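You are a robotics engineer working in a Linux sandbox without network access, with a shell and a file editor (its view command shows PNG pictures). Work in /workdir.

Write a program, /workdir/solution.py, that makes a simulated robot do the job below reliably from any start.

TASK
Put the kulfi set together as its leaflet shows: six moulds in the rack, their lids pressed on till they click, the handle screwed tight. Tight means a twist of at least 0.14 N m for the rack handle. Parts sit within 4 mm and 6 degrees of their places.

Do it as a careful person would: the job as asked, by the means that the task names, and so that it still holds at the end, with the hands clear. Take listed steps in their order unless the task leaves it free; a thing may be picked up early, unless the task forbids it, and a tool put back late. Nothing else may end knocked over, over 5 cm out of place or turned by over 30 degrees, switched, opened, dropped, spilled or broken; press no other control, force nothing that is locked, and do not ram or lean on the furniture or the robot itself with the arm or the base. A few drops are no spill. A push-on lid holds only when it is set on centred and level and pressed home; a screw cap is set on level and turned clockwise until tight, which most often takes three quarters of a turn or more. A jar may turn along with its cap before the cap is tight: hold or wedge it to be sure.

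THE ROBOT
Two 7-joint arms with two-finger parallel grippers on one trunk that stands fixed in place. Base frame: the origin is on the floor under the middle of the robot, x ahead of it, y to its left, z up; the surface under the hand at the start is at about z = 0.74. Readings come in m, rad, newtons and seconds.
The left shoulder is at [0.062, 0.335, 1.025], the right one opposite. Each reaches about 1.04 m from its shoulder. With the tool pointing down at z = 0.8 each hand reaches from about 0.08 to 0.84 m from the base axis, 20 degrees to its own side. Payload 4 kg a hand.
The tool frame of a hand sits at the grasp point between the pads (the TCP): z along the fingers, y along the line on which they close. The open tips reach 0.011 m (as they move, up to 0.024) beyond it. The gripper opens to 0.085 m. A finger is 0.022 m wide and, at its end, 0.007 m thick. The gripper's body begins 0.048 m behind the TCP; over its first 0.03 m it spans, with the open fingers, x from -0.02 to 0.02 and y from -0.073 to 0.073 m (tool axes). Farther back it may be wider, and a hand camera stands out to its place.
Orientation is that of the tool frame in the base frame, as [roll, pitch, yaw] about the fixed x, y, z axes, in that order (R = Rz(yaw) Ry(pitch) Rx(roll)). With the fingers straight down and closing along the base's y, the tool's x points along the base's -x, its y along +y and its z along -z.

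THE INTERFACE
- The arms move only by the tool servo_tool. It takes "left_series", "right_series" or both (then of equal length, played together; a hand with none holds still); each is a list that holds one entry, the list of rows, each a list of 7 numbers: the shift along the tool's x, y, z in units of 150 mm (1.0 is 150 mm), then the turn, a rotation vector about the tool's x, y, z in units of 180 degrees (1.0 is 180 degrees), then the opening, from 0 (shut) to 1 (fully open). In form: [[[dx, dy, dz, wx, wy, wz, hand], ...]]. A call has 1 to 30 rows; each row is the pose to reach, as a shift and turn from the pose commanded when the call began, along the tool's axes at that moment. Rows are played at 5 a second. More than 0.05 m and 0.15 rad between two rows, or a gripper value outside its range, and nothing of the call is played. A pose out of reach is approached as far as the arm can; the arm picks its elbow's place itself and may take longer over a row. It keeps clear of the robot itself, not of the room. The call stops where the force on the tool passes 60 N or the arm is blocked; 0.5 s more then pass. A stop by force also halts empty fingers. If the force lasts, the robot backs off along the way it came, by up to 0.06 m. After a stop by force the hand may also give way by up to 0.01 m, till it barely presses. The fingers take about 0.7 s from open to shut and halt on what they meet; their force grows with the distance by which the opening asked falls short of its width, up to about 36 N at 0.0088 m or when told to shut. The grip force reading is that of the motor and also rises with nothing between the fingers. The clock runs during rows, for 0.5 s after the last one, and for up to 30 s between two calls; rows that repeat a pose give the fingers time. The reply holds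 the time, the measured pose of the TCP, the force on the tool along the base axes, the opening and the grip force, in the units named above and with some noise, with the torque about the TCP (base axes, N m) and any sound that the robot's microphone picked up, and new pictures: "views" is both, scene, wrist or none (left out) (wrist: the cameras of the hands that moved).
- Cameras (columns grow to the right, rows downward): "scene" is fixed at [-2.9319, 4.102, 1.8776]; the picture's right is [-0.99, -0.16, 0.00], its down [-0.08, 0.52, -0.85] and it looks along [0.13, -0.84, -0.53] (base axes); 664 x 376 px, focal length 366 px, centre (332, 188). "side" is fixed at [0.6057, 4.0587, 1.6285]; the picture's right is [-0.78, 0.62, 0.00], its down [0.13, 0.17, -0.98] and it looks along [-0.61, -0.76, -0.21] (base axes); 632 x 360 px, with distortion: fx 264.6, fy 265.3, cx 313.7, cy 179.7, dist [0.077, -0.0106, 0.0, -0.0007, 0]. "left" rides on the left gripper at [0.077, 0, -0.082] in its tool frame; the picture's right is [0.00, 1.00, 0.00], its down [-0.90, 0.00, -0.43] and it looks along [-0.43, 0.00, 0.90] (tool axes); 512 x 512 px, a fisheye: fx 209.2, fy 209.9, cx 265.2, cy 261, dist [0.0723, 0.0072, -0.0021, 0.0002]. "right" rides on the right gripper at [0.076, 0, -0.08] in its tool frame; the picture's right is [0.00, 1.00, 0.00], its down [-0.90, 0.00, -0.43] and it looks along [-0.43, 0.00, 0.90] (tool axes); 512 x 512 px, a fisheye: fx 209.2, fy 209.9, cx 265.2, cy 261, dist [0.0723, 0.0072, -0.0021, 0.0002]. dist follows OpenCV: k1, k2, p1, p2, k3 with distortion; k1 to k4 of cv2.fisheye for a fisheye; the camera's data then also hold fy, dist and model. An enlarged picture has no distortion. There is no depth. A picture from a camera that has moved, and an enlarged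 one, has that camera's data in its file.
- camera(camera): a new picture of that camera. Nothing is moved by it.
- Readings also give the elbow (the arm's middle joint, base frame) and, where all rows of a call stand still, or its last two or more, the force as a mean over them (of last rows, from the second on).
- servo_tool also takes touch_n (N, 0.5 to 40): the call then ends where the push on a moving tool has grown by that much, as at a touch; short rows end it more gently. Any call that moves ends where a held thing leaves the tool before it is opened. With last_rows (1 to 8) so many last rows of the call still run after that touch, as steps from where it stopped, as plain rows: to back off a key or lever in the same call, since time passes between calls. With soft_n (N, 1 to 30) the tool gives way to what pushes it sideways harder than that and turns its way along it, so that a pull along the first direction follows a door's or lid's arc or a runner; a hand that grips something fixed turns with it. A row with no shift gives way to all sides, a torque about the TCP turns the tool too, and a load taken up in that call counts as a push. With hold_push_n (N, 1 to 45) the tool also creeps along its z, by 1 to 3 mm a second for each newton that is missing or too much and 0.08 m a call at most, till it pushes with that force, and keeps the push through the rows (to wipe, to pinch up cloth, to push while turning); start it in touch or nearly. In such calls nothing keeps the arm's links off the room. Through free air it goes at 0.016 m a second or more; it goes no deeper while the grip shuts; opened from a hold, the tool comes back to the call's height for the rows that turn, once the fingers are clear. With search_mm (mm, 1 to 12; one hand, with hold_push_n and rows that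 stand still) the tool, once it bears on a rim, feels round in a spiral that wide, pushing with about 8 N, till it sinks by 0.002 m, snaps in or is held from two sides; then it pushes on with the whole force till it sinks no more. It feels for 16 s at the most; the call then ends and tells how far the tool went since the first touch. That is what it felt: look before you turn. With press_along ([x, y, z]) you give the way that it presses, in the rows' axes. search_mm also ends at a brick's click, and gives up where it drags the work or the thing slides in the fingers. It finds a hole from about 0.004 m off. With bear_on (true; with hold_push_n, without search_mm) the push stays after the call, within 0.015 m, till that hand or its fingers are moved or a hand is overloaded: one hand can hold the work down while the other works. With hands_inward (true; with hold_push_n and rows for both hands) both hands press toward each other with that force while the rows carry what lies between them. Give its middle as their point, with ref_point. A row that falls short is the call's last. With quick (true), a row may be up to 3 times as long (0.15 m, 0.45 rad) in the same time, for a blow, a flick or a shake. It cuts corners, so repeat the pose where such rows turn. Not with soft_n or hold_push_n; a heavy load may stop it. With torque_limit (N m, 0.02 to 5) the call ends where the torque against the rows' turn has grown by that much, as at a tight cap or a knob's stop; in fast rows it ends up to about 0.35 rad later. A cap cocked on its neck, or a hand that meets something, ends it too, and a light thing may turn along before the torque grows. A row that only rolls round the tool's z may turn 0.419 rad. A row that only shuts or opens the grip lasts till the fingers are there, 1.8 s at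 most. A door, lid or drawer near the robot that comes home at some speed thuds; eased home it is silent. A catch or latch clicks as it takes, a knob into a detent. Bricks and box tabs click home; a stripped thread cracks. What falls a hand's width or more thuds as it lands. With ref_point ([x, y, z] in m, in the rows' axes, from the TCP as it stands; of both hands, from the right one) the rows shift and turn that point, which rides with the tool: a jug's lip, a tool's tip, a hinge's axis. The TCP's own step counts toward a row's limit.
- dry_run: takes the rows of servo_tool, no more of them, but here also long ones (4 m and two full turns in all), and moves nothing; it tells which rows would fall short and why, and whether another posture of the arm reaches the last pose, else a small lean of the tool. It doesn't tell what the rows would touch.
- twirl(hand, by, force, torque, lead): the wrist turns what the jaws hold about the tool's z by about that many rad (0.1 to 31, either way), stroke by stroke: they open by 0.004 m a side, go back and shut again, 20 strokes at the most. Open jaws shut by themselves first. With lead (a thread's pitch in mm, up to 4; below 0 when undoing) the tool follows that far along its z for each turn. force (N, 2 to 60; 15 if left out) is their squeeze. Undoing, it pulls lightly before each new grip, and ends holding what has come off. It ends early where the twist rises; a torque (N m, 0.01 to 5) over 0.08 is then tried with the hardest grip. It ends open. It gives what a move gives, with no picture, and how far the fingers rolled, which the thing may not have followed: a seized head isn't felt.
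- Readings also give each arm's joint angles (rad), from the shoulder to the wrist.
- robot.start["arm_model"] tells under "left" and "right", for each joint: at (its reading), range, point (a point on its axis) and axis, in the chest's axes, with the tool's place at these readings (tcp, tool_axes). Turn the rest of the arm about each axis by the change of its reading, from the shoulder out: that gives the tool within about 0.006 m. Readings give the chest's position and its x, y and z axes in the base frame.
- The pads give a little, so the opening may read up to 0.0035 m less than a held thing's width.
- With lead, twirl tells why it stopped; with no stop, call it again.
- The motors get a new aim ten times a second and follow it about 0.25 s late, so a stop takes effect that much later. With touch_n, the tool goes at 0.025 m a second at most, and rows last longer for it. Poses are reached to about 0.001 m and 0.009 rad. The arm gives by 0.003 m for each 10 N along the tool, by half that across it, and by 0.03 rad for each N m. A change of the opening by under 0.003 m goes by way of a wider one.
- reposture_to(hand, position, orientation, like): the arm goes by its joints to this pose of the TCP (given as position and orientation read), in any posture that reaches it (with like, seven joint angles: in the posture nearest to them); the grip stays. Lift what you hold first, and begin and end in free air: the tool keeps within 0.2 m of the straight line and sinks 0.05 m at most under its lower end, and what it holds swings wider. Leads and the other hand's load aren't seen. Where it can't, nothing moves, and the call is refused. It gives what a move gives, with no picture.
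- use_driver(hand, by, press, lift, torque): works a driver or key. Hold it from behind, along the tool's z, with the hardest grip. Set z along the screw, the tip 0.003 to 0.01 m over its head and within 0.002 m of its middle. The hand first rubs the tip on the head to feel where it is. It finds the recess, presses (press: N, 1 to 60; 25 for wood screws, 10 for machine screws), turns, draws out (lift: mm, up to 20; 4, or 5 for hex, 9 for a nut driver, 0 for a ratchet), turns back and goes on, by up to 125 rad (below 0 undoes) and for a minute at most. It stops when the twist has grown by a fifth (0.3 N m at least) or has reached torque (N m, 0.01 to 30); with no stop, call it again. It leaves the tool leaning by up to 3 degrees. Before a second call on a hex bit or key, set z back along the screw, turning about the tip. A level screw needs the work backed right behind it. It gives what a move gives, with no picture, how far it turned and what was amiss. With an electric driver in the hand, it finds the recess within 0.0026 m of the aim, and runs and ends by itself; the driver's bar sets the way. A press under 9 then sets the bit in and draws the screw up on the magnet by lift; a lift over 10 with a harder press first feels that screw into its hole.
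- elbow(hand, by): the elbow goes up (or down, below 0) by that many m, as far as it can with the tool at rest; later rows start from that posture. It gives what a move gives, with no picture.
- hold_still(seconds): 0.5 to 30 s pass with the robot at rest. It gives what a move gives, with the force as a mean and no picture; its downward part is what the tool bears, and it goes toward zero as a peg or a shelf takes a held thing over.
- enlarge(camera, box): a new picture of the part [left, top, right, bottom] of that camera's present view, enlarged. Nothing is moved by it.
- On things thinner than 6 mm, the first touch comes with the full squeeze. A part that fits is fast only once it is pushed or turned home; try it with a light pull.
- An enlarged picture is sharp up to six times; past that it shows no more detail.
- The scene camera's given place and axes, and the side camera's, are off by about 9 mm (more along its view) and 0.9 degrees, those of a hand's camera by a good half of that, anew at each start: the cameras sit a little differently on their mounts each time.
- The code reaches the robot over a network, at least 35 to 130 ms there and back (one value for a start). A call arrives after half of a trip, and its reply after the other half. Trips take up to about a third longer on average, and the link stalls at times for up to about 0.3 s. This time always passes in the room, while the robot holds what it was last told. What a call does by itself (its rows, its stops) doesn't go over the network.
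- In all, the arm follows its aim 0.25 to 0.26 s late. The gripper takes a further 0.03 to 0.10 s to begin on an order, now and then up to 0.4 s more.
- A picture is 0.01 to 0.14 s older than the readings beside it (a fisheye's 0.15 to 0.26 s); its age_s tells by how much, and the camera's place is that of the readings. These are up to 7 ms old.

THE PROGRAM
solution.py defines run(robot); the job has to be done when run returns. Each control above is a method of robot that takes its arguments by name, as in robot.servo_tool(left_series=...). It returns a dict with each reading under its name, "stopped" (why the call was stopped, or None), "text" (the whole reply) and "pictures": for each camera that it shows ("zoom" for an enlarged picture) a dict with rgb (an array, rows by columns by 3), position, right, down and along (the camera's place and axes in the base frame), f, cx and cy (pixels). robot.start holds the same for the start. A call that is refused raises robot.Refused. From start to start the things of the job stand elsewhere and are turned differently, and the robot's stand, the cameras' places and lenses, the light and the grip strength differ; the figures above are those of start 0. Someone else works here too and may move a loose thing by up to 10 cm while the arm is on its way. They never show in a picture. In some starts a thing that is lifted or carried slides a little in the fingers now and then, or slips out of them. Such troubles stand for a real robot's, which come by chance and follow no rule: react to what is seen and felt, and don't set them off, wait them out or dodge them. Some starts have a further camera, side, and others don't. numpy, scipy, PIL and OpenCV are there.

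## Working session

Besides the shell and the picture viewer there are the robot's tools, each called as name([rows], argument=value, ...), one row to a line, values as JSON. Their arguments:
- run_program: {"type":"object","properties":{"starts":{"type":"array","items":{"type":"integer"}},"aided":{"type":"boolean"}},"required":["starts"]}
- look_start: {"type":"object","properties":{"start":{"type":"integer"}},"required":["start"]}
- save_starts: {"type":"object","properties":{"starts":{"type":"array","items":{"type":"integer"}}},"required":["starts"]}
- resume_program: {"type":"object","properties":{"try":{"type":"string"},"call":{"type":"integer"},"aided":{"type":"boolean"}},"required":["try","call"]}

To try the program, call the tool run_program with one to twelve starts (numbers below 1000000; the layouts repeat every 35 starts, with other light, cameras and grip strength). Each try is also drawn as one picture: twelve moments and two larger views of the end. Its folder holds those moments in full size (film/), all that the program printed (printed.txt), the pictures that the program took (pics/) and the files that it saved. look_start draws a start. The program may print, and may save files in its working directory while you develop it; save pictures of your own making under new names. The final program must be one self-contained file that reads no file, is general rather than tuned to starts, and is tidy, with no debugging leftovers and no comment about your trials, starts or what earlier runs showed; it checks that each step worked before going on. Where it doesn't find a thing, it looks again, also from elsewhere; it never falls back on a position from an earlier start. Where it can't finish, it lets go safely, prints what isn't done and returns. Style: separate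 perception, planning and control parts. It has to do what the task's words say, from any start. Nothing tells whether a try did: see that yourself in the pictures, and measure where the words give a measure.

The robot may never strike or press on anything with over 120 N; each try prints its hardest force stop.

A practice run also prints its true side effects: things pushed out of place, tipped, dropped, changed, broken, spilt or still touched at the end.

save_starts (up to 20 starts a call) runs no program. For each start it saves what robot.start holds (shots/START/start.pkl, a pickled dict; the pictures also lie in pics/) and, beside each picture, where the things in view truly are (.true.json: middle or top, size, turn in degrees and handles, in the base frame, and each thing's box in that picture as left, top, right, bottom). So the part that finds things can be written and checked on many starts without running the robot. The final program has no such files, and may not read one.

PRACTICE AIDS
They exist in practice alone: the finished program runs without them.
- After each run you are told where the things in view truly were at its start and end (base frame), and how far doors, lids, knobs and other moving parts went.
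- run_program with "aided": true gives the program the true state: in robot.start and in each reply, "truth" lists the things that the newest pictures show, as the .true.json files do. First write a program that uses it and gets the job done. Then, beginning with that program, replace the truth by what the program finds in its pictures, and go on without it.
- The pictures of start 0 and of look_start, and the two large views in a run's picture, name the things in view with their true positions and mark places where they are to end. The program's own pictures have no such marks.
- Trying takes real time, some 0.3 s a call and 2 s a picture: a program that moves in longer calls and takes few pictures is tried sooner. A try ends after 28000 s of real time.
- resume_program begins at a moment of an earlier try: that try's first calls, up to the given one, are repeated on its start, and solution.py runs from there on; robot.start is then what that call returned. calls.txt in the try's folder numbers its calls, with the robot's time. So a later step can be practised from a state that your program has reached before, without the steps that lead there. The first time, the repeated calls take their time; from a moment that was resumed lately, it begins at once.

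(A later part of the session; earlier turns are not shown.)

```bash
cd /workdir; cat src/25_find.py
```

```text
def calibrate(views, rack):
    """The camera's mount that makes all these views of the bare rack agree, and the poorest view's support."""
    def rack_at(x):
        return standing("rack", *x[:3])

    def misses(x):
        rows = [np.sqrt(weights) * ((view.remount(x[3:]).project(rack_at(x).pose.place(local)) - edges) * normals).sum(1)
                for view, (local, edges, normals, weights) in zip(views, matches)]
        return np.concatenate([*rows, x[3:] / np.repeat([0.005, 0.01], 3)])

    x = np.r_[rack.pose.p[:2], heading_of(rack.pose.R[:, 0]), np.zeros(6)]
    racks = [fit([view.remount(x[3:])], [rack], [0.02, 0.02, 0, 0, 0, 0.08])[0] for view in views]
    racks = [fit([view], seen, [0.003, 0.003, 0.012, 0.02, 0.02, 0.03])[0][0] for view, seen in zip(views, racks)]
    for _ in range(3):
        matches = []
        for view, seen in zip(views, racks):
            points, ahead = outline(view, [seen])
            if len(points) < 50:
                return x[3:], rack, 0.0
            search = EdgeSearch(view, points, ahead, 3)
            offsets, weights = search.nearest(1.2)
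            matches.append((seen.pose.inverse().place(points), search.pixels + offsets[:, None] * search.normals,
                            search.normals, weights))
        x = least_squares(misses, x, x_scale=1e-3, loss="soft_l1", f_scale=0.5).x
        misses(x)
        racks = [rack_at(x)] * len(views)
    return x[3:], rack_at(x), min(match[3].mean() for match in matches)


# ---------------------------------------------------------------- the table seen from above

CELL = 0.002
GRID = np.stack(np.meshgrid(np.arange(0.16, 1.08, CELL), np.arange(-0.72, 0.50, CELL), indexing="ij"), -1)


class TopView:
    """Views laid flat at some height and blended; the steeper a view looks down on a cell, the more it counts."""

    def __init__(self, views, height):
        points = np.dstack([GRID, np.full(GRID.shape[:2], TABLE + height)])
        weights = []
        for view in views:
            shown = cv2.erode(view.shows(points[::4, ::4], 0.005).astype(np.uint8), None)
            shown = cv2.resize(shown, GRID.shape[1::-1], interpolation=cv2.INTER_NEAREST)
            weights.append(shown * unit(view.eye - points)[..., 2] ** 6)
        self.weights = np.array(weights, np.float32)
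        self.tones = np.array([view.tone(points) for view in views])
        self.tone = self.blend(self.tones)

    def blend(self, layers):
        return (self.weights[..., None] * layers).sum(0) / (self.weights.sum(0)[..., None] + 0.005)

    @cached_property
    def edges(self):
        """The edges' directions as unit vectors of the doubled angle, shorter where an edge is faint."""
        along_x, along_y = (np.array([cv2.Sobel(tone, -1, *order) / 8 for tone in self.tones]) for order in ((0, 1), (1, 0)))
        doubled = np.stack([(along_x ** 2 - along_y ** 2).sum(3), 2 * (along_x * along_y).sum(3)], 3)
        return self.blend(doubled / ((along_x ** 2 + along_y ** 2).sum(3, keepdims=True) + 0.03 ** 2))


def peaks(score, floor, count, apart):
    """The cells of the highest peaks of a map."""
    high = (score == ndimage.maximum_filter(score, int(apart / CELL))) & (score > floor)
    return [tuple(cell) for cell in np.argwhere(high)[np.argsort(-score[high])[:count]]]


def plan_of(part):
    """A part's edges as they are seen from far above: points and directions."""
    rings = []
    for piece in part.pieces(36):
        corners = cv2.convexHull(piece[:, :2].astype(np.float32), returnPoints=False)[:, 0]
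        rings.append(strung(piece[corners] * [1, 1, 0], 0.001))
    return tuple(np.vstack(column) for column in zip(*rings))


def at_cells(layer, points):
    """A map's values under these points."""
    cells = np.rint((points[..., :2] - GRID[0, 0]) / CELL).astype(int).clip(0, np.array(GRID.shape[:2]) - 1)
    return layer[cells[..., 0], cells[..., 1]]


def match_plan(edges, plan, step, span):
    """For each cell, how well the plan matches the edges there at the best of some headings, and that heading."""
    best, best_heading = np.full(GRID.shape[:2], -1.0), np.zeros(GRID.shape[:2])
    for heading in np.radians(np.arange(-span / 2, span / 2, step)):
        points, ahead = (column @ turn(heading * UP).T for column in plan)
        cells = np.rint(points[:, :2] / CELL).astype(int)
        half = np.abs(cells).max(0) + 2
        stencil = np.zeros((*(2 * half + 1), 2), np.float32)
        doubled = np.stack([ahead[:, 1] ** 2 - ahead[:, 0] ** 2, -2 * ahead[:, 0] * ahead[:, 1]], 1)
        np.add.at(stencil, tuple((cells + half).T), doubled / len(points))
        stencil = cv2.GaussianBlur(stencil, (0, 0), 0.6)
        score = sum(cv2.filter2D(edges[..., k], -1, stencil[..., k], borderType=cv2.BORDER_CONSTANT) for k in (0, 1))
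        best_heading[score > best] = heading
        best = np.maximum(best, score)
    return best, best_heading


def match_circle(top, radius):
    return match_plan(top.edges, circle(standing("rack", 0, 0), np.zeros(3), radius, 0.001)[:2], 1, 1)[0]


def steepest(views, point, count=2):
    """The views that look down on the point most steeply, among those that show it."""
    shown = [view for view in views if view.shows(point[None], 0.004)[0]]
    return sorted(shown, key=lambda view: -unit(view.eye - point)[2])[:count]


def find_wall(views):
    """The y of the dark seam where the table meets the wall on the right, or None."""
    top = TopView(views, 0)
    seam = ndimage.gaussian_filter(top.tone[..., 0], (3, 1.5), order=(0, 2))
    seam += 0.2 * ndimage.gaussian_filter(top.tone[..., 2], (3, 3), order=(0, 1))
    seam[ndimage.minimum_filter(top.weights.sum(0), 9) < 0.02] = 0
    rows = (GRID[:, 0, 0] > 0.3) & (GRID[:, 0, 0] < 0.75)
    score = np.median(ndimage.maximum_filter1d(seam[rows], 3, axis=1), axis=0) * (GRID[0, :, 1] < -0.35)
    return GRID[0, score.argmax(), 1] if score.max() > 0.002 else None


def find_leaflet(views):
    """The leaflet's pose, from the straight edge of its foot with bare table before it and paper behind, or None."""
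    top = TopView(views, 0.003)
    along = np.arange(-LEAFLET_WIDTH / 2, LEAFLET_WIDTH / 2, 0.001)[:, None] * NORTH
    score, heading = match_plan(top.edges, (along, np.tile(NORTH, (len(along), 1))), 1, 20)
    paper = ndimage.uniform_filter(top.tone[..., 2].clip(0, 0.15), (7, int(LEAFLET_WIDTH / CELL)))
    score *= (np.roll(paper, -7, 0) - np.roll(paper, 9, 0)).clip(0) * (np.abs(GRID[..., 0] - 0.8) < 0.2) * (GRID[..., 1] < 0.2)
    cells = peaks(score, 0.01, 1, 0.05)
    return Pose(np.array([*GRID[cells[0]], TABLE]), turn(heading[cells[0]] * UP)) if cells else None


def on_leaflet(leaflet, points):
    """Which of these points lie where the leaflet stands or where it hides the table."""
    if leaflet is None:
        return np.zeros(points.shape[:-1], bool)
    x, y, _ = np.moveaxis(leaflet.inverse().place(points), -1, 0)
    return (x > -0.008) & (np.abs(y) < LEAFLET_WIDTH / 2 + 0.01 + 0.15 * x)


# ---------------------------------------------------------------- finding the parts

WHITE = (-0.09, 0.2)    # the redness and blueness of white against the table
LID_HUES = {"green": (-0.45, 0.12), "yellow": (0.15, 0.2), "pink": (1.38, 0.1)}    # each with its least strength
SET = {"mould": 6, "green lid": 2, "yellow lid": 2, "pink lid": 2, "handle": 1}
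SEEN = 0.38    # a part counts as seen where this share of its outline lies on edges


def likeness(tone, colour):
    """How clearly a tone has a lid's hue, which glare leaves as it is; less than 0 where it doesn't."""
    (hue, least), (red, blue) = LID_HUES[colour], tone[1:] - WHITE
    return red * np.sin(hue) - blue * np.cos(hue) - 3 * abs(red * np.cos(hue) + blue * np.sin(hue)) - least


def tones_in(views, part):
    """For each view that shows the part, the low, middle and high tones inside its outline."""
    points = part.pieces(16)[0]
    points = points.mean(0) + 0.55 * (points - points.mean(0))
    tones = [view.tone(points[None])[0][view.shows(points)] for view in views]
    return [np.percentile(inside, [20, 50, 80], axis=0) for inside in tones if len(inside) >= 8]


def colour_of(views, part):
    """The lid colour that shows best inside the part's outline in any of the views, or ""."""
    return max([(0, "")] + [(likeness(tone, colour), colour) for _, tone, _ in tones_in(views, part)
                            for colour in COLOURS])[1]


def looks_like(views, part):
    """Whether the tones inside a part's outline fit its kind: even and of no other colour, or grey."""
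    for low, tone, high in tones_in(views, part)[:1]:
        if part.kind == "lid":
            even = high[0] - low[0] < (0.5 if part.pose.axis[2] > 0.9 else 1.5)
            return even and colour_of(views, part) in ("", part.colour)
        return abs(tone[1]) < 0.2 and tone[2] > (0.04 if part.kind == "handle" else -0.12)
    return False


def refit(views, part, reach, covers=()):
    """The part as it rests within that reach of where it was, and its support, which is 0 if it looks wrong."""
    if abs(part.pose.axis[2]) > 0.9:
        (part,), support = fit(views, [part], [reach, reach, 0, 0, 0, 0], covers=covers)
    else:
        axes = axes_from(UP, part.pose.axis)
        (part,), support = fit(views, [part], [2 * reach, reach, 0, 0, 0, 30 * reach], axes, covers=covers)
    return part, support * looks_like(views, part)


def refit_load(view):
    """The view's load as the fingers really hold it, or None. It counts as slid only where that fits clearly better."""
    tool, load, pivot = view.tool, view.load, view.tool.place(0.013 * UP)
    view = View(view.picture, view.mount, tool, view.width, view.table)
    tries = []
    for shift, swing, doubt in ((0.003, 0.04, 0), (0.008, 0.15, 0.06), (0.012, 0.5, 0.12)):
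        (part,), _ = fit([view], [load.moved(tool)], [shift, 0.0015, shift, 0.02, swing, 0.02], tool.R, pivot)
        (part,), support = fit([view], [part], [0.001, 0.001, 0.001, 0.01, 0.02, 0.01], tool.R, pivot)
        tries.append((support - doubt, part.moved(tool.inverse())))
        if support > 0.85:
            break
    support, part = max(tries, key=lambda pair: pair[0])
    print("   load", np.round([t[0] for t in tries], 2), ((part.middle - load.middle) * 1000).round(1), np.degrees(part.pose.axis - load.pose.axis).round(1))  # dev
    return part if support > SEEN else None


def refit_rack(views, rack, reach):
    """The rack within that reach of where it was, and its support."""
    parts, _ = fit(views, rack.parts(), [reach, reach, 0, 0, 0, 10 * reach], pivot=rack.plate.pose.p)
    parts, support = fit(views, parts, [0.001, 0.001, 0, 0, 0, 0.01], pivot=parts[0].pose.p)
    return rack.moved(parts[0].pose @ rack.plate.pose.inverse()), support


def refit_seat(view, rack, kind, hole):
    """A mould or lid in that hole, which may lean a little about the mould's tip, and its support."""
    others = replace(rack, holes=rack.filled(hole, "").holes).parts()
    (part,), support = fit([view], [rack.seat(kind, hole)], [0.0005, 0.0005, 0.0005, 0.025, 0.025, 0],
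                           pivot=rack.seat("mould", hole).pose.p, covers=others)
    return part, support


def read_rack(view, rack):
    """The rack with what the view shows in its holes and on its stud; in doubt, with what was there before."""
    for hole in range(6):
        supports = {kind: refit_seat(view, rack, kind, hole)[1] for kind in ("mould", "lid")}
        print("   hole", hole, {k: round(v, 2) for k, v in supports.items()}, repr(rack.holes[hole]))  # dev
        supports[""] = SEEN + 0.1
        supports[rack.holes[hole]] += 0.1
        rack = rack.filled(hole, max(supports, key=supports.get))
    handle = rack.handle or rack.seat("handle")
    _, support = fit([view], [handle], [0.001, 0.001, 0.002, 0.02, 0.02, 0], covers=replace(rack, handle=None).parts())
    print("   handle", round(support, 2), rack.handle is not None)  # dev
    return replace(rack, handle=handle if support > SEEN + 0.2 * (rack.handle is None) else None)


def first_moved(view, scene, spot):
    """A thing of the set near the spot that the view doesn't show where it was, or None."""
    for part in scene.loose:
        covers = [other for other in scene.parts() if other is not part]
        if np.linalg.norm(part.middle - spot) > 0.2 or not view.shows(part.pieces(12)[0]).mean() > 0.8:
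            continue
        if len(outline(view, [part], covers)[0]) > 0.8 * len(outline(view, [part])[0]):
            support = fit([view], [part], [0.004, 0.004, 0, 0, 0, 0], covers=covers)[1]
            print("      near", part.name, round(support, 2)) if support < 0.55 else 0  # dev
            if support < 0.3:
                return part
    if np.linalg.norm(scene.rack.plate.pose.p - spot) < 0.28 and view.shows(scene.rack.plate.pieces(24)[0]).mean() > 0.5:
        support = refit_rack([view], scene.rack, 0.003)[1]
        print("      near rack", round(support, 2)) if support < 0.55 else 0  # dev
        if support < 0.3:
            return scene.rack.plate
    return None


def find_rack(views, former):
    """The rack that was formerly so, as the view shows it that shows it best, or None."""
    rings = {"": (PLATE_HEIGHT, HOLE_RADIUS), "mould": (MOULD_SEAT + MOULD_LENGTH, MOULD_RADIUS),
             "lid": (LID_SEAT + LID_HEIGHT, LID_RADIUS)}
    found = []
    for view in views:
        rim = match_circle(TopView([view], PLATE_HEIGHT), PLATE_RADIUS)
        cells = peaks(rim, 0.15, 2, 0.05)
        maps = {content: ndimage.maximum_filter(match_circle(TopView([view], rings[content][0]), rings[content][1]), 3)
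                for content in set(former.holes) if cells}
        for cell, spin in product(cells, np.radians(np.arange(-30, 30, 1.5))):
            draft = standing("rack", *GRID[cell], heading_of(former.plate.pose.R[:, 0]) + spin)
            scores = [at_cells(maps[content], draft.pose.place(hole_offset(hole))) for hole, content in enumerate(former.holes)]
            found.append((rim[cell] * np.mean(scores), view, draft))
    quality, view, draft = max(found, key=lambda entry: entry[0], default=(0, None, None))
    if draft is None:
        return None
    rack, support = refit_rack([view], former.moved(draft.pose @ former.plate.pose.inverse()), 0.004)
    print("   rack quality", round(quality, 2), round(support, 2))  # dev
    return rack if quality > 0.15 and support > SEEN else None


def work_area(scene):
    """The cells where loose parts may be."""
    points = np.dstack([GRID, np.full(GRID.shape[:2], TABLE)])
    return ((GRID[..., 0] > 0.24) & (GRID[..., 1] > scene.wall) & (GRID[..., 1] < 0.33) & ~on_leaflet(scene.leaflet, points)
            & (np.linalg.norm(points - scene.rack.plate.pose.p, axis=2) > PLATE_RADIUS))


def drafts_by_plan(top, area, shape, span, floor, count):
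    """Likely places of a shape, which is a part that rests at the origin."""
    score, heading = match_plan(top.edges, plan_of(shape), min(10, span), span)
    return [shape.moved(Pose(np.array([*GRID[cell], 0]), turn(heading[cell] * UP)))
            for cell in peaks(score * area, floor, count, 0.014)]


def foreign(tone):
    """Where a tone isn't that of the table, in light or in shade."""
    return (np.abs(tone[..., 1]) > 0.12) | (tone[..., 2] > 0.08) | (tone[..., 2] < -0.25)


def stands_alone(top, part):
    """Whether there is bare table round most of the part."""
    points, _ = plan_of(part)
    ring = points + 0.014 * unit(points - points.mean(0))
    return np.mean(~foreign(at_cells(top.tone, ring)) & (at_cells(top.weights.sum(0), ring) > 0.02)) > 0.5


def overlap(part, other):
    a, b = np.array(posts_of(part)), np.array(posts_of(other))
    return (np.linalg.norm(a[:, None, :2] - b[:, :2], axis=2) < a[:, None, 2] + b[:, 2] - 0.006).any()


def missing(scene, loads):
    """How many parts of each name are neither in the scene nor in a hand."""
    names = [part.name for part in [*scene.parts(), *loads]]
    return {name: count - names.count(name) for name, count in SET.items() if count > names.count(name)}


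def find_loose(views, scene, loads):
    """The parts that lie or stand on the table, as many as the set has left."""
    low, high, area = TopView(views, 0.013), TopView(views, HANDLE_LENGTH - 0.004), work_area(scene)
    wanted = missing(replace(scene, loose=[]), loads)
    searches = [(low, standing("lid", 0, 0), 1, 0.2, 16), (low, lying("lid", 0, 0, 0), 180, 0.3, 10),
                (high, standing("handle", 0, 0), 1, 0.1, 30), (low, lying("handle", 0, 0, 0), 360, 0.3, 10),
                (low, lying("mould", 0, 0, 0), 360, 0.22, 24)]
    drafts = [draft for top, shape, *limits in searches if any(shape.kind in name for name in wanted)
              for draft in drafts_by_plan(top, area, shape, *limits)]
    found = []
    for draft in scene.loose + drafts:
        seen = steepest(views, draft.middle, 3)
        draft = replace(draft, colour=colour_of(seen, draft) if draft.kind == "lid" else "")
        if draft.name in wanted and stands_alone(low, draft) and looks_like(seen, draft):
            found.append(refit(seen[:2], draft, 0.006, scene.rack.parts()))
    loose = []
    for part, support in sorted(found, key=lambda pair: -pair[1]):
        print("     ", part.name, part.middle.round(3), round(support, 2)) if support > .3 and globals().get("VERB") else 0  # dev
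        if support > 0.55 and wanted[part.name] and not any(overlap(part, other) for other in loose):
            wanted[part.name] -= 1
            loose.append(part)
    return loose


def find_clutter(views, scene):
    """Places (x, y, top) of all else that stands near the parts; it is taken to be as high as the pan support."""
    top = TopView(views, 0.005)
    points = np.dstack([GRID, np.full(GRID.shape[:2], TABLE + 0.005)])[::5, ::5]
    weights = top.weights[:, ::5, ::5].copy()
    for view, weight in zip(views, weights):
        for piece in [piece for part in scene.parts() for piece in part.pieces(16)]:
            footed = np.vstack([piece, piece * [1, 1, 0] + TABLE * UP])
            weight[hidden_by(view, hull_of(view, footed), points, 0.01)] = 0
    odd = np.array([cv2.dilate(foreign(tone).astype(np.uint8), None)[::5, ::5] for tone in ndimage.median_filter(top.tones, (1, 3, 3, 1))])
    there = ((weights * odd).sum(0) > 0.6 * weights.sum(0) + 0.01) & (points[..., 1] > scene.wall + 0.02)
    there &= ~on_leaflet(scene.leaflet, points)
    there &= np.min([np.linalg.norm(points - part.middle, axis=2) for part in scene.parts()], 0) < 0.2
    rays = np.array([view.eye for view in views])[weights.argmax(0)[there]] - points[there]
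    return np.vstack([points[there] + rays / rays[:, 2:] * rise for rise in (0.015, 0.055)])
```

```bash
cd /workdir; cat src/30_plan.py
```

```text
# ======================================================================================
# Planning
# ======================================================================================

TRAVEL_FLOOR = TABLE + 0.11    # on its way, a hand and its load stay above all that stands on the table
CAMERA_IN_TOOL, SIGHT_IN_TOOL = np.array([0.077, 0, -0.082]), unit([-0.27, 0, 0.96])
MAST = np.array([0.02, 0.0, 0.09, 1.6])
NEAREST_LEAFLET, NEAREST_WALL = 0.80, -0.48    # assumed until they have been seen


class Kinematics:
    """An arm as the robot describes it. Postures come in rows of seven joint angles."""

    def __init__(self, model, chest):
        self.at, self.limits = np.array(model["at"]), np.array(model["range"])
        self.axes, self.points = unit(model["axis"]), np.array(model["point"]) + chest
        self.tool = Pose(np.array(model["tcp"]) + chest, Rotation.from_matrix(np.array(model["tool_axes"]).T).as_matrix())
        tcp, self.stretched, points, axes = (column[0] for column in self.forward(np.zeros((1, 7))))
        self.signs, self.shoulder = np.sign(axes.sum(1)), points[1]
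        self.upper_arm, self.forearm, self.hand = np.diff([*points[[1, 3, 5], 2], tcp[2]])

    def forward(self, q):
        """For each posture the tool's place and axes, and each joint's place and axis."""
        spins = turn(((q - self.at)[..., None] * self.axes).reshape(-1, 3)).reshape(-1, 7, 3, 3)
        R, shift = np.tile(np.eye(3), (len(q), 1, 1)), np.zeros((len(q), 3))
        points, axes = [], []
        for j in range(7):
            points.append(R @ self.points[j] + shift)
            axes.append(R @ self.axes[j])
            R = R @ spins[:, j]
            shift = points[-1] - R @ self.points[j]
        return R @ self.tool.p + shift, R @ self.tool.R, np.stack(points, 1), np.stack(axes, 1)

    def pose(self, posture):
        return Pose(*(column[0] for column in self.forward(posture[None])[:2]))

    def settle(self, q, pose):
        """The postures in which the robot's own servo would reach that nearby pose, and their misses."""
        for _ in range(4):
            p, R, points, axes = self.forward(q)
            J = np.concatenate([np.cross(axes, p[:, None] - points), axes], 2)
            miss = np.hstack([pose.p - p, Rotation.from_matrix(pose.R @ R.transpose(0, 2, 1)).as_rotvec()])
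            q = q + (J @ np.linalg.solve(J.transpose(0, 2, 1) @ J + 1e-5 * np.eye(6), miss[..., None]))[..., 0]
        return q, np.abs(miss).max(1)

    def reaches(self, pose):
        span = np.linalg.norm(pose.p - self.hand * pose.axis - self.shoulder)
        return 0.27 < span < self.upper_arm + self.forearm - 0.008

    def postures(self, pose):
        """Postures that come close to the pose, with the elbow swung to various sides."""
        def euler(M, sign):
            return np.stack([np.arctan2(sign * M[:, 1, 2], sign * M[:, 0, 2]), sign * np.arccos(M[:, 2, 2].clip(-1, 1)),
                             np.arctan2(sign * M[:, 2, 1], -sign * M[:, 2, 0])], 1)

        if not self.reaches(pose):
            return np.zeros((0, 7))
        line = pose.p - self.hand * pose.axis - self.shoulder
        span, swivels = np.linalg.norm(line), np.linspace(-1.25, 1.25, 10)
        lift = np.arccos((self.upper_arm ** 2 + span ** 2 - self.forearm ** 2) / (2 * self.upper_arm * span))
        upper = (np.sin(lift) * level(swivels) + np.cos(lift) * UP) @ axes_from(line, UP).T
        fore = unit(line - self.upper_arm * upper)
        hinge = unit(np.cross(upper, fore))
        shoulder = np.stack([np.cross(hinge, upper), hinge, upper], 2)
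        wrist = np.stack([np.cross(hinge, fore), hinge, fore], 1) @ pose.R @ self.stretched.T
        bend = np.arccos((upper * fore).sum(1))
        q = np.vstack([np.column_stack([euler(shoulder, 1), bend, euler(wrist, sign)]) for sign in (1, -1)]) * self.signs
        return q[self.slack(q) > 0.1]

    def slack(self, q):
        return np.minimum(q - self.limits[:, 0], self.limits[:, 1] - q).min(-1)

    def balls(self, q):
        """Balls that cover the arm from the shoulder to the gripper's base: their middles and radii."""
        p, R, points, _ = self.forward(q)
        knots = [points[:, 1], points[:, 3], points[:, 5], p - 0.19 * R[:, :, 2]]
        middles = [a + share * (b - a) for a, b, count in zip(knots, knots[1:], (7, 6, 3))
                   for share in np.arange(1, count + 1) / count]
        return np.stack(middles, 1), np.repeat([0.07, 0.08, 0.054, 0.06, 0.048], [6, 1, 5, 1, 3])

    def envelope(self, posture, width):
        """Balls (x, y, z, radius) that cover the whole arm with its hand."""
        middles, radii = self.balls(posture[None])
        groups = [(middles[0], radii), (self.shoulder - np.outer([0, 0.1, 0.2], UP), 0.07),
                  (self.pose(posture).place(hand_points(round(width, 3))[::2]), 0.003)]
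        return np.vstack([np.column_stack(np.broadcast_arrays(*points.T, radius)) for points, radius in groups])


@lru_cache
def hand_points(width):
    """Points on the surface of a hand that is open to that width, in the tool frame."""
    points = []
    for box in np.vstack([finger_boxes(width), WRIST_BOXES]):
        low, high = box[0::2], box[1::2]
        grid = np.array(list(product(*[np.linspace(a, b, int((b - a) / 0.014) + 2) for a, b in zip(low, high)])))
        points.append(grid[((grid == low) | (grid == high)).any(1)])
    return np.vstack(points)


class Space:
    """What an arm has to keep clear of: the things of the scene, the mast and some balls of the other arm."""

    def __init__(self, scene, balls, without=None):
        clutter = np.insert(scene.clutter, 2, 0.008, axis=1)
        self.posts = np.vstack([MAST, clutter, *[posts_of(part) for part in scene.parts() if part is not without]])
        self.wall = NEAREST_WALL if scene.wall is None else scene.wall - 0.004
        self.leaflet, self.balls = scene.leaflet, balls

    def gaps(self, points):
        """The distance of each point from the nearest thing above the table; negative inside of one."""
        flat = points.reshape(-1, 3)
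        low, high = flat.min(0), flat.max(0)
        x, y, z = self.leaflet.inverse().place(flat).T if self.leaflet else (flat - [NEAREST_LEAFLET, 0, TABLE]).T
        beside = np.abs(y) - (LEAFLET_WIDTH / 2 if self.leaflet else np.inf)
        gap = np.maximum.reduce([z * np.sin(LEAFLET_LEAN) - x * np.cos(LEAFLET_LEAN), beside, z - LEAFLET_HEIGHT])
        gap = np.minimum(gap, flat[:, 1] - self.wall)
        posts = self.posts[(np.linalg.norm(self.posts[:, :2] - self.posts[:, :2].clip(low[:2], high[:2]), axis=1)
                            < self.posts[:, 2] + 0.08) & (self.posts[:, 3] > low[2] - 0.08)]
        balls = self.balls[np.linalg.norm(self.balls[:, :3] - self.balls[:, :3].clip(low, high), axis=1)
                           < self.balls[:, 3] + 0.1]
        to_posts = np.maximum(cdist(flat[:, :2], posts[:, :2]) - posts[:, 2], flat[:, 2:] - posts[:, 3])
        to_balls = cdist(flat, balls[:, :3]) - balls[:, 3] - 0.02
        gap = np.column_stack([gap, to_posts, to_balls]).min(1)
        return gap.reshape(points.shape[:-1])


@dataclass(eq=False)
class Approach:
    """A way to bring the tool to a goal: by the joints to the hover, and from there in straight lines."""
    goal: Pose
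    hover: Pose
    cost: float
    posture: np.ndarray = None
    choice: object = None


class Planner:
    """Plans for one arm, from its present posture, with a hand that is open to some width and may carry a load.

    The whim is a function that gives a random cost, so that a plan that has failed isn't simply made again.
    """

    def __init__(self, kinematics, posture, space, width, load, whim):
        self.kinematics, self.posture, self.space, self.whim = kinematics, posture, space, whim
        self.hand = hand_points(round(width, 3))
        self.beyond_tips = self.hand[:, 2] < fingertip(width) - 0.005
        self.carried = np.vstack([self.hand, *load.pieces(12)]) if load else self.hand

    def hand_gap(self, tool):
        points = tool.place(self.hand)
        return self.space.gaps(points).min() if points[self.beyond_tips, 2].min() > TABLE + 0.001 else -1.0

    def arm_gaps(self, q):
        middles, radii = self.kinematics.balls(q)
        return (np.minimum(self.space.gaps(middles), middles[..., 2] - TABLE - 0.05) - radii).min(1)

    def strain(self, q):
        """How awkward postures are: far from here, twisted, near a limit or a stretched joint, or near a thing."""
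        return (0.15 * np.abs(q - self.posture).max(1) + 0.04 * (q[:, 0::2] ** 2).sum(1)
                + 0.05 / self.kinematics.slack(q).clip(0.02) + (0.3 - np.abs(q[:, 5])).clip(0)
                + 0.006 / self.arm_gaps(q).clip(0.0005))

    def raised(self, tool):
        return tool.shifted(UP * max(0, TRAVEL_FLOOR + 0.012 - tool.place(self.carried)[:, 2].min()))

    def follow(self, q, poses, margin=0.002):
        """The postures after straight moves through these poses, and which of them stay clear all the way."""
        good = np.ones(len(q), bool)
        for start, end in zip(poses, poses[1:]):
            count = int(max(np.linalg.norm(end.p - start.p) / 0.04, start.angle_to(end) / 0.2)) + 1
            for share in np.arange(1, count + 1) / count:
                pose = start.toward(end, share)
                q, miss = self.kinematics.settle(q, pose)
                good &= (miss < 0.001) & (self.kinematics.slack(q) > 0.06) & (self.arm_gaps(q) > 0)
                good &= self.hand_gap(pose) > margin
        return q, good

    def can_follow(self, posture, poses):
        return self.follow(posture[None], [self.kinematics.pose(posture), *poses], 0.0003)[1][0]

    def approaches(self, goals, stand_off=0.0):
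        """The workable approaches to goals that come as (tool pose, cost, choice), the cheapest first."""
        drafts = []
        for goal, cost, choice in goals:
            hover = self.raised(goal.shifted(-stand_off * goal.axis))
            if not (self.kinematics.reaches(goal) and self.kinematics.reaches(hover)):
                continue
            gap, q = self.hand_gap(goal), self.kinematics.postures(goal)
            if gap > 0.0025 and len(q):
                drafts.append(Approach(goal, hover, cost + 0.003 / gap + self.strain(q).min() + self.whim(), choice=choice))
        for draft in sorted(drafts, key=lambda draft: draft.cost):
            at_goal, _ = self.kinematics.settle(self.kinematics.postures(draft.goal), draft.goal)
            entry = draft.goal.shifted(0.03 * upward(draft.goal.R[:, 1]))
            at_hover, good = self.follow(at_goal, [draft.goal, entry, draft.hover])
            good &= (self.arm_gaps(at_goal) > 0.005) & (self.arm_gaps(at_hover) > 0.005)
            if good.any():
                yield replace(draft, posture=at_hover[good][(self.strain(at_goal) + self.strain(at_hover))[good].argmin()])

    def best(self, goals, stand_off=0.0):
        return next(self.approaches(goals, stand_off), None)

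    def room(self, q):
        """How much more room than it needs for travelling the arm has in each posture."""
        p, R, _, _ = self.kinematics.forward(q)
        points = p[:, None] + self.carried[::3] @ R.transpose(0, 2, 1)
        hand = np.minimum(self.space.gaps(points) - 0.012, points[..., 2] - TRAVEL_FLOOR).min(1)
        return np.minimum(hand, self.arm_gaps(q) - 0.005)

    def route(self, goal, random):
        """Postures that lead to that one, each in a straight line of the joints from the last, or None."""
        def line(a, b):
            return np.linspace(a, b, 3 + int(np.abs(b - a).sum() / 0.08))

        def length(way):
            return np.abs(np.diff([self.posture, *way], axis=0)).max(1).sum() + 0.4 * len(way)

        def legs(a, b):
            """The robot only keeps to the joints' line where the tool stays near its own straight line."""
            p = self.kinematics.forward(line(a, b))[0]
            stray = np.linalg.norm(p - np.linspace(p[0], p[-1], len(p)), axis=1).max()
            if stray < 0.12 and p[:, 2].min() > min(p[0, 2], p[-1, 2]) - 0.03:
                return [b]
            return legs(a, (a + b) / 2) + legs((a + b) / 2, b)

        ends = np.array([self.posture, goal])
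        least = min(0, *(np.maximum(self.room(ends), [-1, -0.012]) - 0.001))
        lifted = [self.kinematics.settle(end[None], self.kinematics.pose(end).shifted([-0.02, 0, 0.06]))[0][0]
                  for end in ends]
        vias = [ends.mean(0) + random.normal(0, spread, 7) for spread in np.linspace(0.1, 0.8, 150)]
        ways = [[*first, *middle, *last, goal] for first in ([], lifted[:1]) for last in ([], lifted[1:])
                for middle in [[], *[[via] for via in vias]]]
        verdicts = {}
        for way in sorted(ways, key=length):
            pairs = list(zip([self.posture, *way], way))
            for a, b in pairs:
                key = (a.tobytes(), b.tobytes())
                if key not in verdicts:
                    verdicts[key] = self.kinematics.slack(b) > 0.05 and self.room(line(a, b)).min() >= least
                if not verdicts[key]:
                    break
            else:
                return [leg for a, b in pairs for leg in legs(a, b)]
        return None


# ---------------------------------------------------------------- goals for the tool

def leaning(heading, lean, roll=0.0):
    """Tool axes with the fingers leaning from straight down toward that heading; unrolled, the camera is on top."""
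    fingers = np.sin(lean) * level(heading) - np.cos(lean) * UP
    return axes_from(fingers, level(heading) + UP * np.sin(lean)) @ turn(roll * UP)


def viewpoint(target, axes, distance):
    return Pose(target - axes @ (CAMERA_IN_TOOL + distance * SIGHT_IN_TOOL), axes)


def viewpoints(target, distance, slant_cost=3.0):
    """Goals from which the camera sees the target; those that look straight down cost least."""
    for heading, lean, roll in product(np.radians(range(-90, 91, 30)), np.radians([0, 15, 30, 45]), (-0.7, 0, 0.7)):
        axes = leaning(heading, lean, roll)
        yield viewpoint(target, axes, distance), slant_cost * (1 + (axes @ SIGHT_IN_TOOL)[2]), None


def varied_approaches(planner, target, count):
    """Approaches to views of the target that differ as much as can be in direction, roll and distance."""
    easy = [approach for distance in (0.23, 0.29)
            for approach, _ in zip(planner.approaches(viewpoints(target, distance, 0.5)), range(36))]
    chosen = sorted(easy, key=lambda approach: approach.cost)[:1]
    easy = [approach for approach in easy if np.abs(approach.posture - chosen[0].posture).max() < 1.7]
    while easy and len(chosen) < count:
        chosen.append(max(easy, key=lambda approach: min(
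            approach.goal.angle_to(other.goal) + np.arccos(0.9999 * approach.goal.axis @ other.goal.axis)
            + 3 * np.linalg.norm(approach.goal.p - other.goal.p) for other in chosen)))
    return chosen


@dataclass(frozen=True)
class Grasp:
    """How a kind of part is held. A slant is the angle between the fingers and the part's axis, seen from its top;
    with a negative one the hand is rolled over, so that its camera is below. Each slant comes with a cost."""
    height: float
    width: float
    stand_off: float
    slants: dict

    def opening(self, closing=EAST):
        """How far the fingers open; less where they close along a sloping line and so come nearer to the table."""
        return self.width + (0.02 if abs(closing[2]) < 0.1 else 0.0105)

    @property
    def ajar(self):
        return self.width + 0.009


GRASPS = {
    "mould": Grasp(0.076, 0.0337, 0.0, {48: 2, 56: 1.5, 64: 0, 72: 0, 80: 0.1, 90: 0.2, 100: 0.3, 110: 0.5, 120: 0.8, 132: 1.2,
                                        -56: 0.6, -72: 0.6, -90: 0.7, -105: 0.9, -120: 1.3}),
    "lid": Grasp(0.0075, 0.0426, 0.08, {0: 0, 10: 0, 20: 0.1, 28: 0.2, 36: 0.3, 45: 0.5, 132: 1,
                                        -15: 0.6, -30: 0.8, -45: 1, -132: 1.5}),
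    "handle": Grasp(0.074, 0.0315, 0.10, {0: 0, 10: 0, 20: 0.1, 28: 0.2, 36: 0.3, 45: 0.5, 56: 0.8, 68: 1.2, 80: 1.5, 95: 2,
                                          110: 2, 125: 2, -15: 0.6, -30: 0.8, -56: 1.3, -110: 2.5}),
}
PICK_STAND_OFF = 0.08
SPINS = np.radians(np.arange(0, 360, 15))
PRESSING_WIDTH, PRESSING_GAP = 0.01, 0.005


def places_for(rack, part):
    """Where on the rack a part may go, as (place, cost, hole); far holes are filled first."""
    if part.kind == "handle":
        return [(rack.seat("handle"), 0, None)]
    free = "" if part.kind == "mould" else "mould"
    seats = [(rack.seat(part.kind, hole), hole) for hole, content in enumerate(rack.holes) if content == free]
    return [(seat, 8 * (rack.plate.pose.p[0] - seat.pose.p[0]), hole) for seat, hole in seats if seat.name == part.name]


def resting_places(space, part):
    """Free places near the robot where a part can be put down to be gripped anew, as (place, cost, None)."""
    spots = np.array(list(product(np.arange(0.38, 0.63, 0.02), np.arange(-0.30, 0.13, 0.02), [TABLE])))
    gaps = np.linalg.norm(spots[:, None, :2] - space.posts[:, :2], axis=2) - space.posts[:, 2]
    costs = 0.1 / (gaps.min(1) - 0.045).clip(0.001, 0.06) + 2 * np.linalg.norm(spots[:, :2] - [0.5, -0.1], axis=1)
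    for _ in range(4):
        (x, y, _), cost = spots[costs.argmin()], costs.min()
        costs[np.linalg.norm(spots[:, :2] - [x, y], axis=1) < 0.07] = np.inf
        if cost < 20 and part.kind != "mould":
            yield standing(part.kind, x, y, colour=part.colour), cost, None
        for swing in np.radians([-80, -40, 0, 40, 80]) if cost < 20 else []:
            yield lying(part.kind, x, y, np.pi + swing, part.colour), cost + 3 + 0.2 * abs(swing), None


def upward(closing):
    """The way up that leads between the fingers."""
    return unit(UP - closing * closing[2])


def grip_on(part, slant, closing):
    """The tool's pose for gripping the part along that line, and how far it is raised to keep off the table."""
    grasp = GRASPS[part.kind]
    axes = axes_from(part.pose.axis, np.cross(closing, part.pose.axis)) @ leaning(0.0, np.radians(slant))
    tool = Pose(part.along(grasp.height) - 0.013 * axes[:, 2], axes)
    tips = [[x, side * (width / 2 + 0.008), fingertip(width)]
            for x, side, width in product((-0.011, 0.011), (-1, 1), (grasp.width, grasp.opening(closing)))]
    raised = max(0, TABLE + 0.0015 - tool.place(tips)[:, 2].min()) / upward(closing)[2]
    return tool.shifted(raised * upward(closing)), raised


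def closing_lines(part):
    """The lines across a part along which the fingers may close."""
    if abs(part.pose.axis[2]) > 0.9:
        return level(SPINS)
    return level(np.radians([0, 10, 17, 24, -10, -17, -24])) @ axes_from(part.pose.axis, np.cross(part.pose.axis, UP)).T


def pick_goals(part, slant_costs):
    """Goals for gripping a part at some slants, given with their costs; the choice is (slant, closing line)."""
    for (slant, cost), closing, sign in product(slant_costs.items(), closing_lines(part), (1, -1)):
        if sign == 1 or abs(part.pose.axis[2]) < 0.9:
            tool, raised = grip_on(part, slant, sign * closing)
            if tool.axis[2] < -0.6:
                yield tool, cost + 3 * abs(closing[2]) + (raised / 0.009) ** 2, (slant, sign * closing)


def load_at(part, slant):
    """A part as it is held at that slant, in the tool frame."""
    upright = replace(part, pose=Pose(UP))
    return upright.moved(grip_on(upright, slant, NORTH)[0].inverse())


def tool_for(load, place):
    """The tool's pose that brings a load, given in the tool frame, to a place."""
    return place.pose @ load.pose.inverse()


def place_goals(load, places):
    """Goals for places that come as (part, cost, choice); the load may be spun about its axis."""
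    for (place, cost, choice), spin in product(places, SPINS):
        tool = tool_for(load, replace(place, pose=place.pose @ Pose(np.zeros(3), turn(spin * UP))))
        if tool.axis[2] < -0.1:
            yield tool, cost, choice


def corrected(goal, load, place):
    """The pose nearest to the goal that brings the load to the place."""
    axes = axes_from(place.pose.axis, goal.R @ load.pose.R[:, 0])
    return tool_for(load, replace(place, pose=Pose(place.pose.p, axes)))


def press_goals(lid):
    """Goals with the nearly shut fingertips just over the middle of a lid, as (tool pose, lean)."""
    for heading, lean in product(SPINS, np.radians([0, 15, 30, 45, 55, 65])):
        axes = leaning(heading, lean)
        lowest = [-0.011 * np.sign(lean), 0, fingertip(PRESSING_WIDTH)]
        yield Pose(lid.along(LID_HEIGHT + PRESSING_GAP) - axes @ lowest, axes), lean


def holding_goals(rack):
    """Goals from which a hand can hold the rack down by a lid and leave room round the handle."""
    for hole in range(6):
        lid = rack.seat("lid", hole)
        inward = unit((rack.plate.pose.p - lid.pose.p) * [1, 1, 0])
        for tool, lean in press_goals(lid):
            if lean > 0.7 and tool.axis @ inward > 0.8 * np.sin(lean):
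                yield tool.shifted(-0.009 * inward), 6 * (1 - tool.axis @ inward), hole


def spaced(start, end, step):
    """Even steps of at most that size, from just after the start to the end."""
    return np.linspace(start, end, int(abs(end - start) / step) + 2)[1:]


def screwed(pose, handle, angle):
    """A pose carried along by the handle as that is screwed in by an angle."""
    return pose.turned(-angle * UP, handle.pose.p).shifted(-UP * THREAD_PITCH * angle / (2 * np.pi))


def plan_stroke(planner, handle):
    """The approach to the grip from which the handle can best be turned; its choice is (slant, closing, sweep)."""
    strokes = []
    for slant in (0, 8, 16, 24, 32, 40):
        for approach in planner.approaches(pick_goals(handle, {slant: 0}), GRASPS["handle"].stand_off):
            q, good = planner.follow(approach.posture[None], [approach.hover, approach.goal])
            sweep = 0
            while good[0] and sweep < 3.1:
                q, good = planner.follow(q, [screwed(approach.goal, handle, sweep + more) for more in (0, 0.2)])
                good &= planner.strain(q) < planner.strain(approach.posture[None]) + 1.0
                sweep += 0.2 * good[0]
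            if sweep > 0.7:
                strokes.append(replace(approach, choice=(*approach.choice, sweep - 0.2), cost=approach.cost + 5 / sweep))
        if any(stroke.choice[2] > 2.3 for stroke in strokes):
            break
    return min(strokes, key=lambda stroke: stroke.cost, default=None)
```

```bash
cd /workdir; cat src/40_arm.py
```

```text
# ======================================================================================
# Control
# ======================================================================================

class Mishap(Exception):
    """A step didn't go as planned."""


class Arm:
    """One arm with its readings, its camera and its load, a part given in the tool frame."""

    def __init__(self, robot, hand):
        self.robot, self.hand = robot, hand
        self.kinematics = Kinematics(robot.start["arm_model"][hand], np.array(robot.start["chest position"]))
        self.mount, self.load, self.opening = np.zeros(6), None, 1.0
        self.read(robot.start)
        self.lens = robot.start["pictures"][hand]
        self.first_view = View(self.lens, self.mount, self.tool, self.width)
        self.camera, self.table = self.tool.inverse() @ self.first_view.camera, self.first_view.table

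    def read(self, reply):
        def reading(name):
            return np.array(reply[f"{self.hand}_{name}"])

        self.tool = Pose(reading("position"), Rotation.from_euler("xyz", reading("orientation")).as_matrix())
        self.posture, self.width = reading("joint angles"), float(reading("grip_width"))
        self.force, self.torque = reading("wrist_force"), reading("wrist_torque")

    def call(self, control, **arguments):
        try:
            reply = getattr(self.robot, control)(**arguments)
        except self.robot.Refused as refusal:
            raise Mishap(f"{control} was refused: {refusal}") from None
        if f"{self.hand}_position" in reply:
            self.read(reply)
        if self.load and self.width < 0.6 * GRASPS[self.load.kind].width:
            lost, self.load = self.load, None
            raise Mishap(f"the {lost.name} slipped out of the {self.hand} hand")
        return reply

    def play(self, poses, **options):
        """Moves the tool through these poses, five of them a second."""
        steps = [self.tool.inverse() @ pose for pose in poses]
        rows = [[*map(float, step.p / 0.15), *map(float, Rotation.from_matrix(step.R).as_rotvec() / np.pi), self.opening]
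                for step in steps]
        return self.call("servo_tool", **{f"{self.hand}_series": [rows]}, views="none", **options)

    def glide(self, goal, step=0.025, **options):
        """Moves the tool straight to the goal and lets it come to rest."""
        count = min(29, int(max(np.linalg.norm(goal.p - self.tool.p) / step, self.tool.angle_to(goal) / 0.12)) + 1)
        return self.play([self.tool.toward(goal, k / count) for k in [*range(1, count + 1), count]], **options)

    def reach(self, goal):
        """Glides to a goal that should be free."""
        if self.glide(goal, touch_n=7)["stopped"] and np.linalg.norm(goal.p - self.tool.p) > 0.002:
            raise Mishap(f"the {self.hand} hand met something on its way")

    def press(self, goal, force):
        """Moves slowly toward the goal till the push has grown by that force. Tells whether a snap was heard."""
        return "snap" in str(self.glide(goal, step=0.002, touch_n=force).get("heard"))

    def twist_about(self, part):
        """The mean torque with which an upright part resists being turned clockwise."""
        torques = []
        for _ in range(3):
            self.call("hold_still", seconds=0.5)
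            torques.append(self.torque + np.cross(self.tool.p - part.pose.p, self.force))
        return float(np.mean(torques, axis=0)[2])

    def set_fingers(self, width):
        self.opening = float(min(1, width / 0.085))
        return self.play([self.tool] * 2)

    def grip(self, part):
        """Shuts the fingers on a part and checks that it is between them."""
        self.set_fingers(0)
        if abs(self.width - GRASPS[part.kind].width) > 0.004:
            found = self.width
            self.set_fingers(GRASPS[part.kind].opening())
            raise Mishap(f"the {self.hand} fingers shut to {found:.3f} m, which doesn't fit the {part.name}")

    def release(self):
        ajar, self.load = GRASPS[self.load.kind].ajar, None
        self.set_fingers(ajar)

    def held(self):
        """The load, in the base frame."""
        return self.load.moved(self.tool)

    def swing(self, posture):
        """Moves the joints straight to a posture."""
        pose = self.kinematics.pose(posture)
        reply = self.call("reposture_to", hand=self.hand, position=pose.p.tolist(),
                          orientation=Rotation.from_matrix(pose.R).as_euler("xyz").tolist(), like=posture.tolist())
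        if reply["stopped"] or np.linalg.norm(pose.p - self.tool.p) > 0.02:
            raise Mishap(f"the {self.hand} arm was stopped on its way: {reply['stopped']}")

    def look(self, target=None, radius=None):
        """A new view: the whole picture, or an enlargement of what lies within that radius of the target."""
        if target is None:
            picture = self.call("camera", camera=self.hand)["pictures"][self.hand]
        else:
            local = (self.tool @ self.camera).inverse().place(target)
            half = np.clip(self.lens["f"] * np.arctan(radius / np.linalg.norm(local)), 40, 150)
            middle = project(self.lens, local).clip(half, self.lens["rgb"].shape[0] - 1 - half)
            box = [int(edge) for edge in (*(middle - half), *(middle + half))]
            picture = self.call("enlarge", camera=self.hand, box=box)["pictures"]["zoom"]
        return View(picture, self.mount, self.tool, self.width, None if target is None else self.table, self.load)
```

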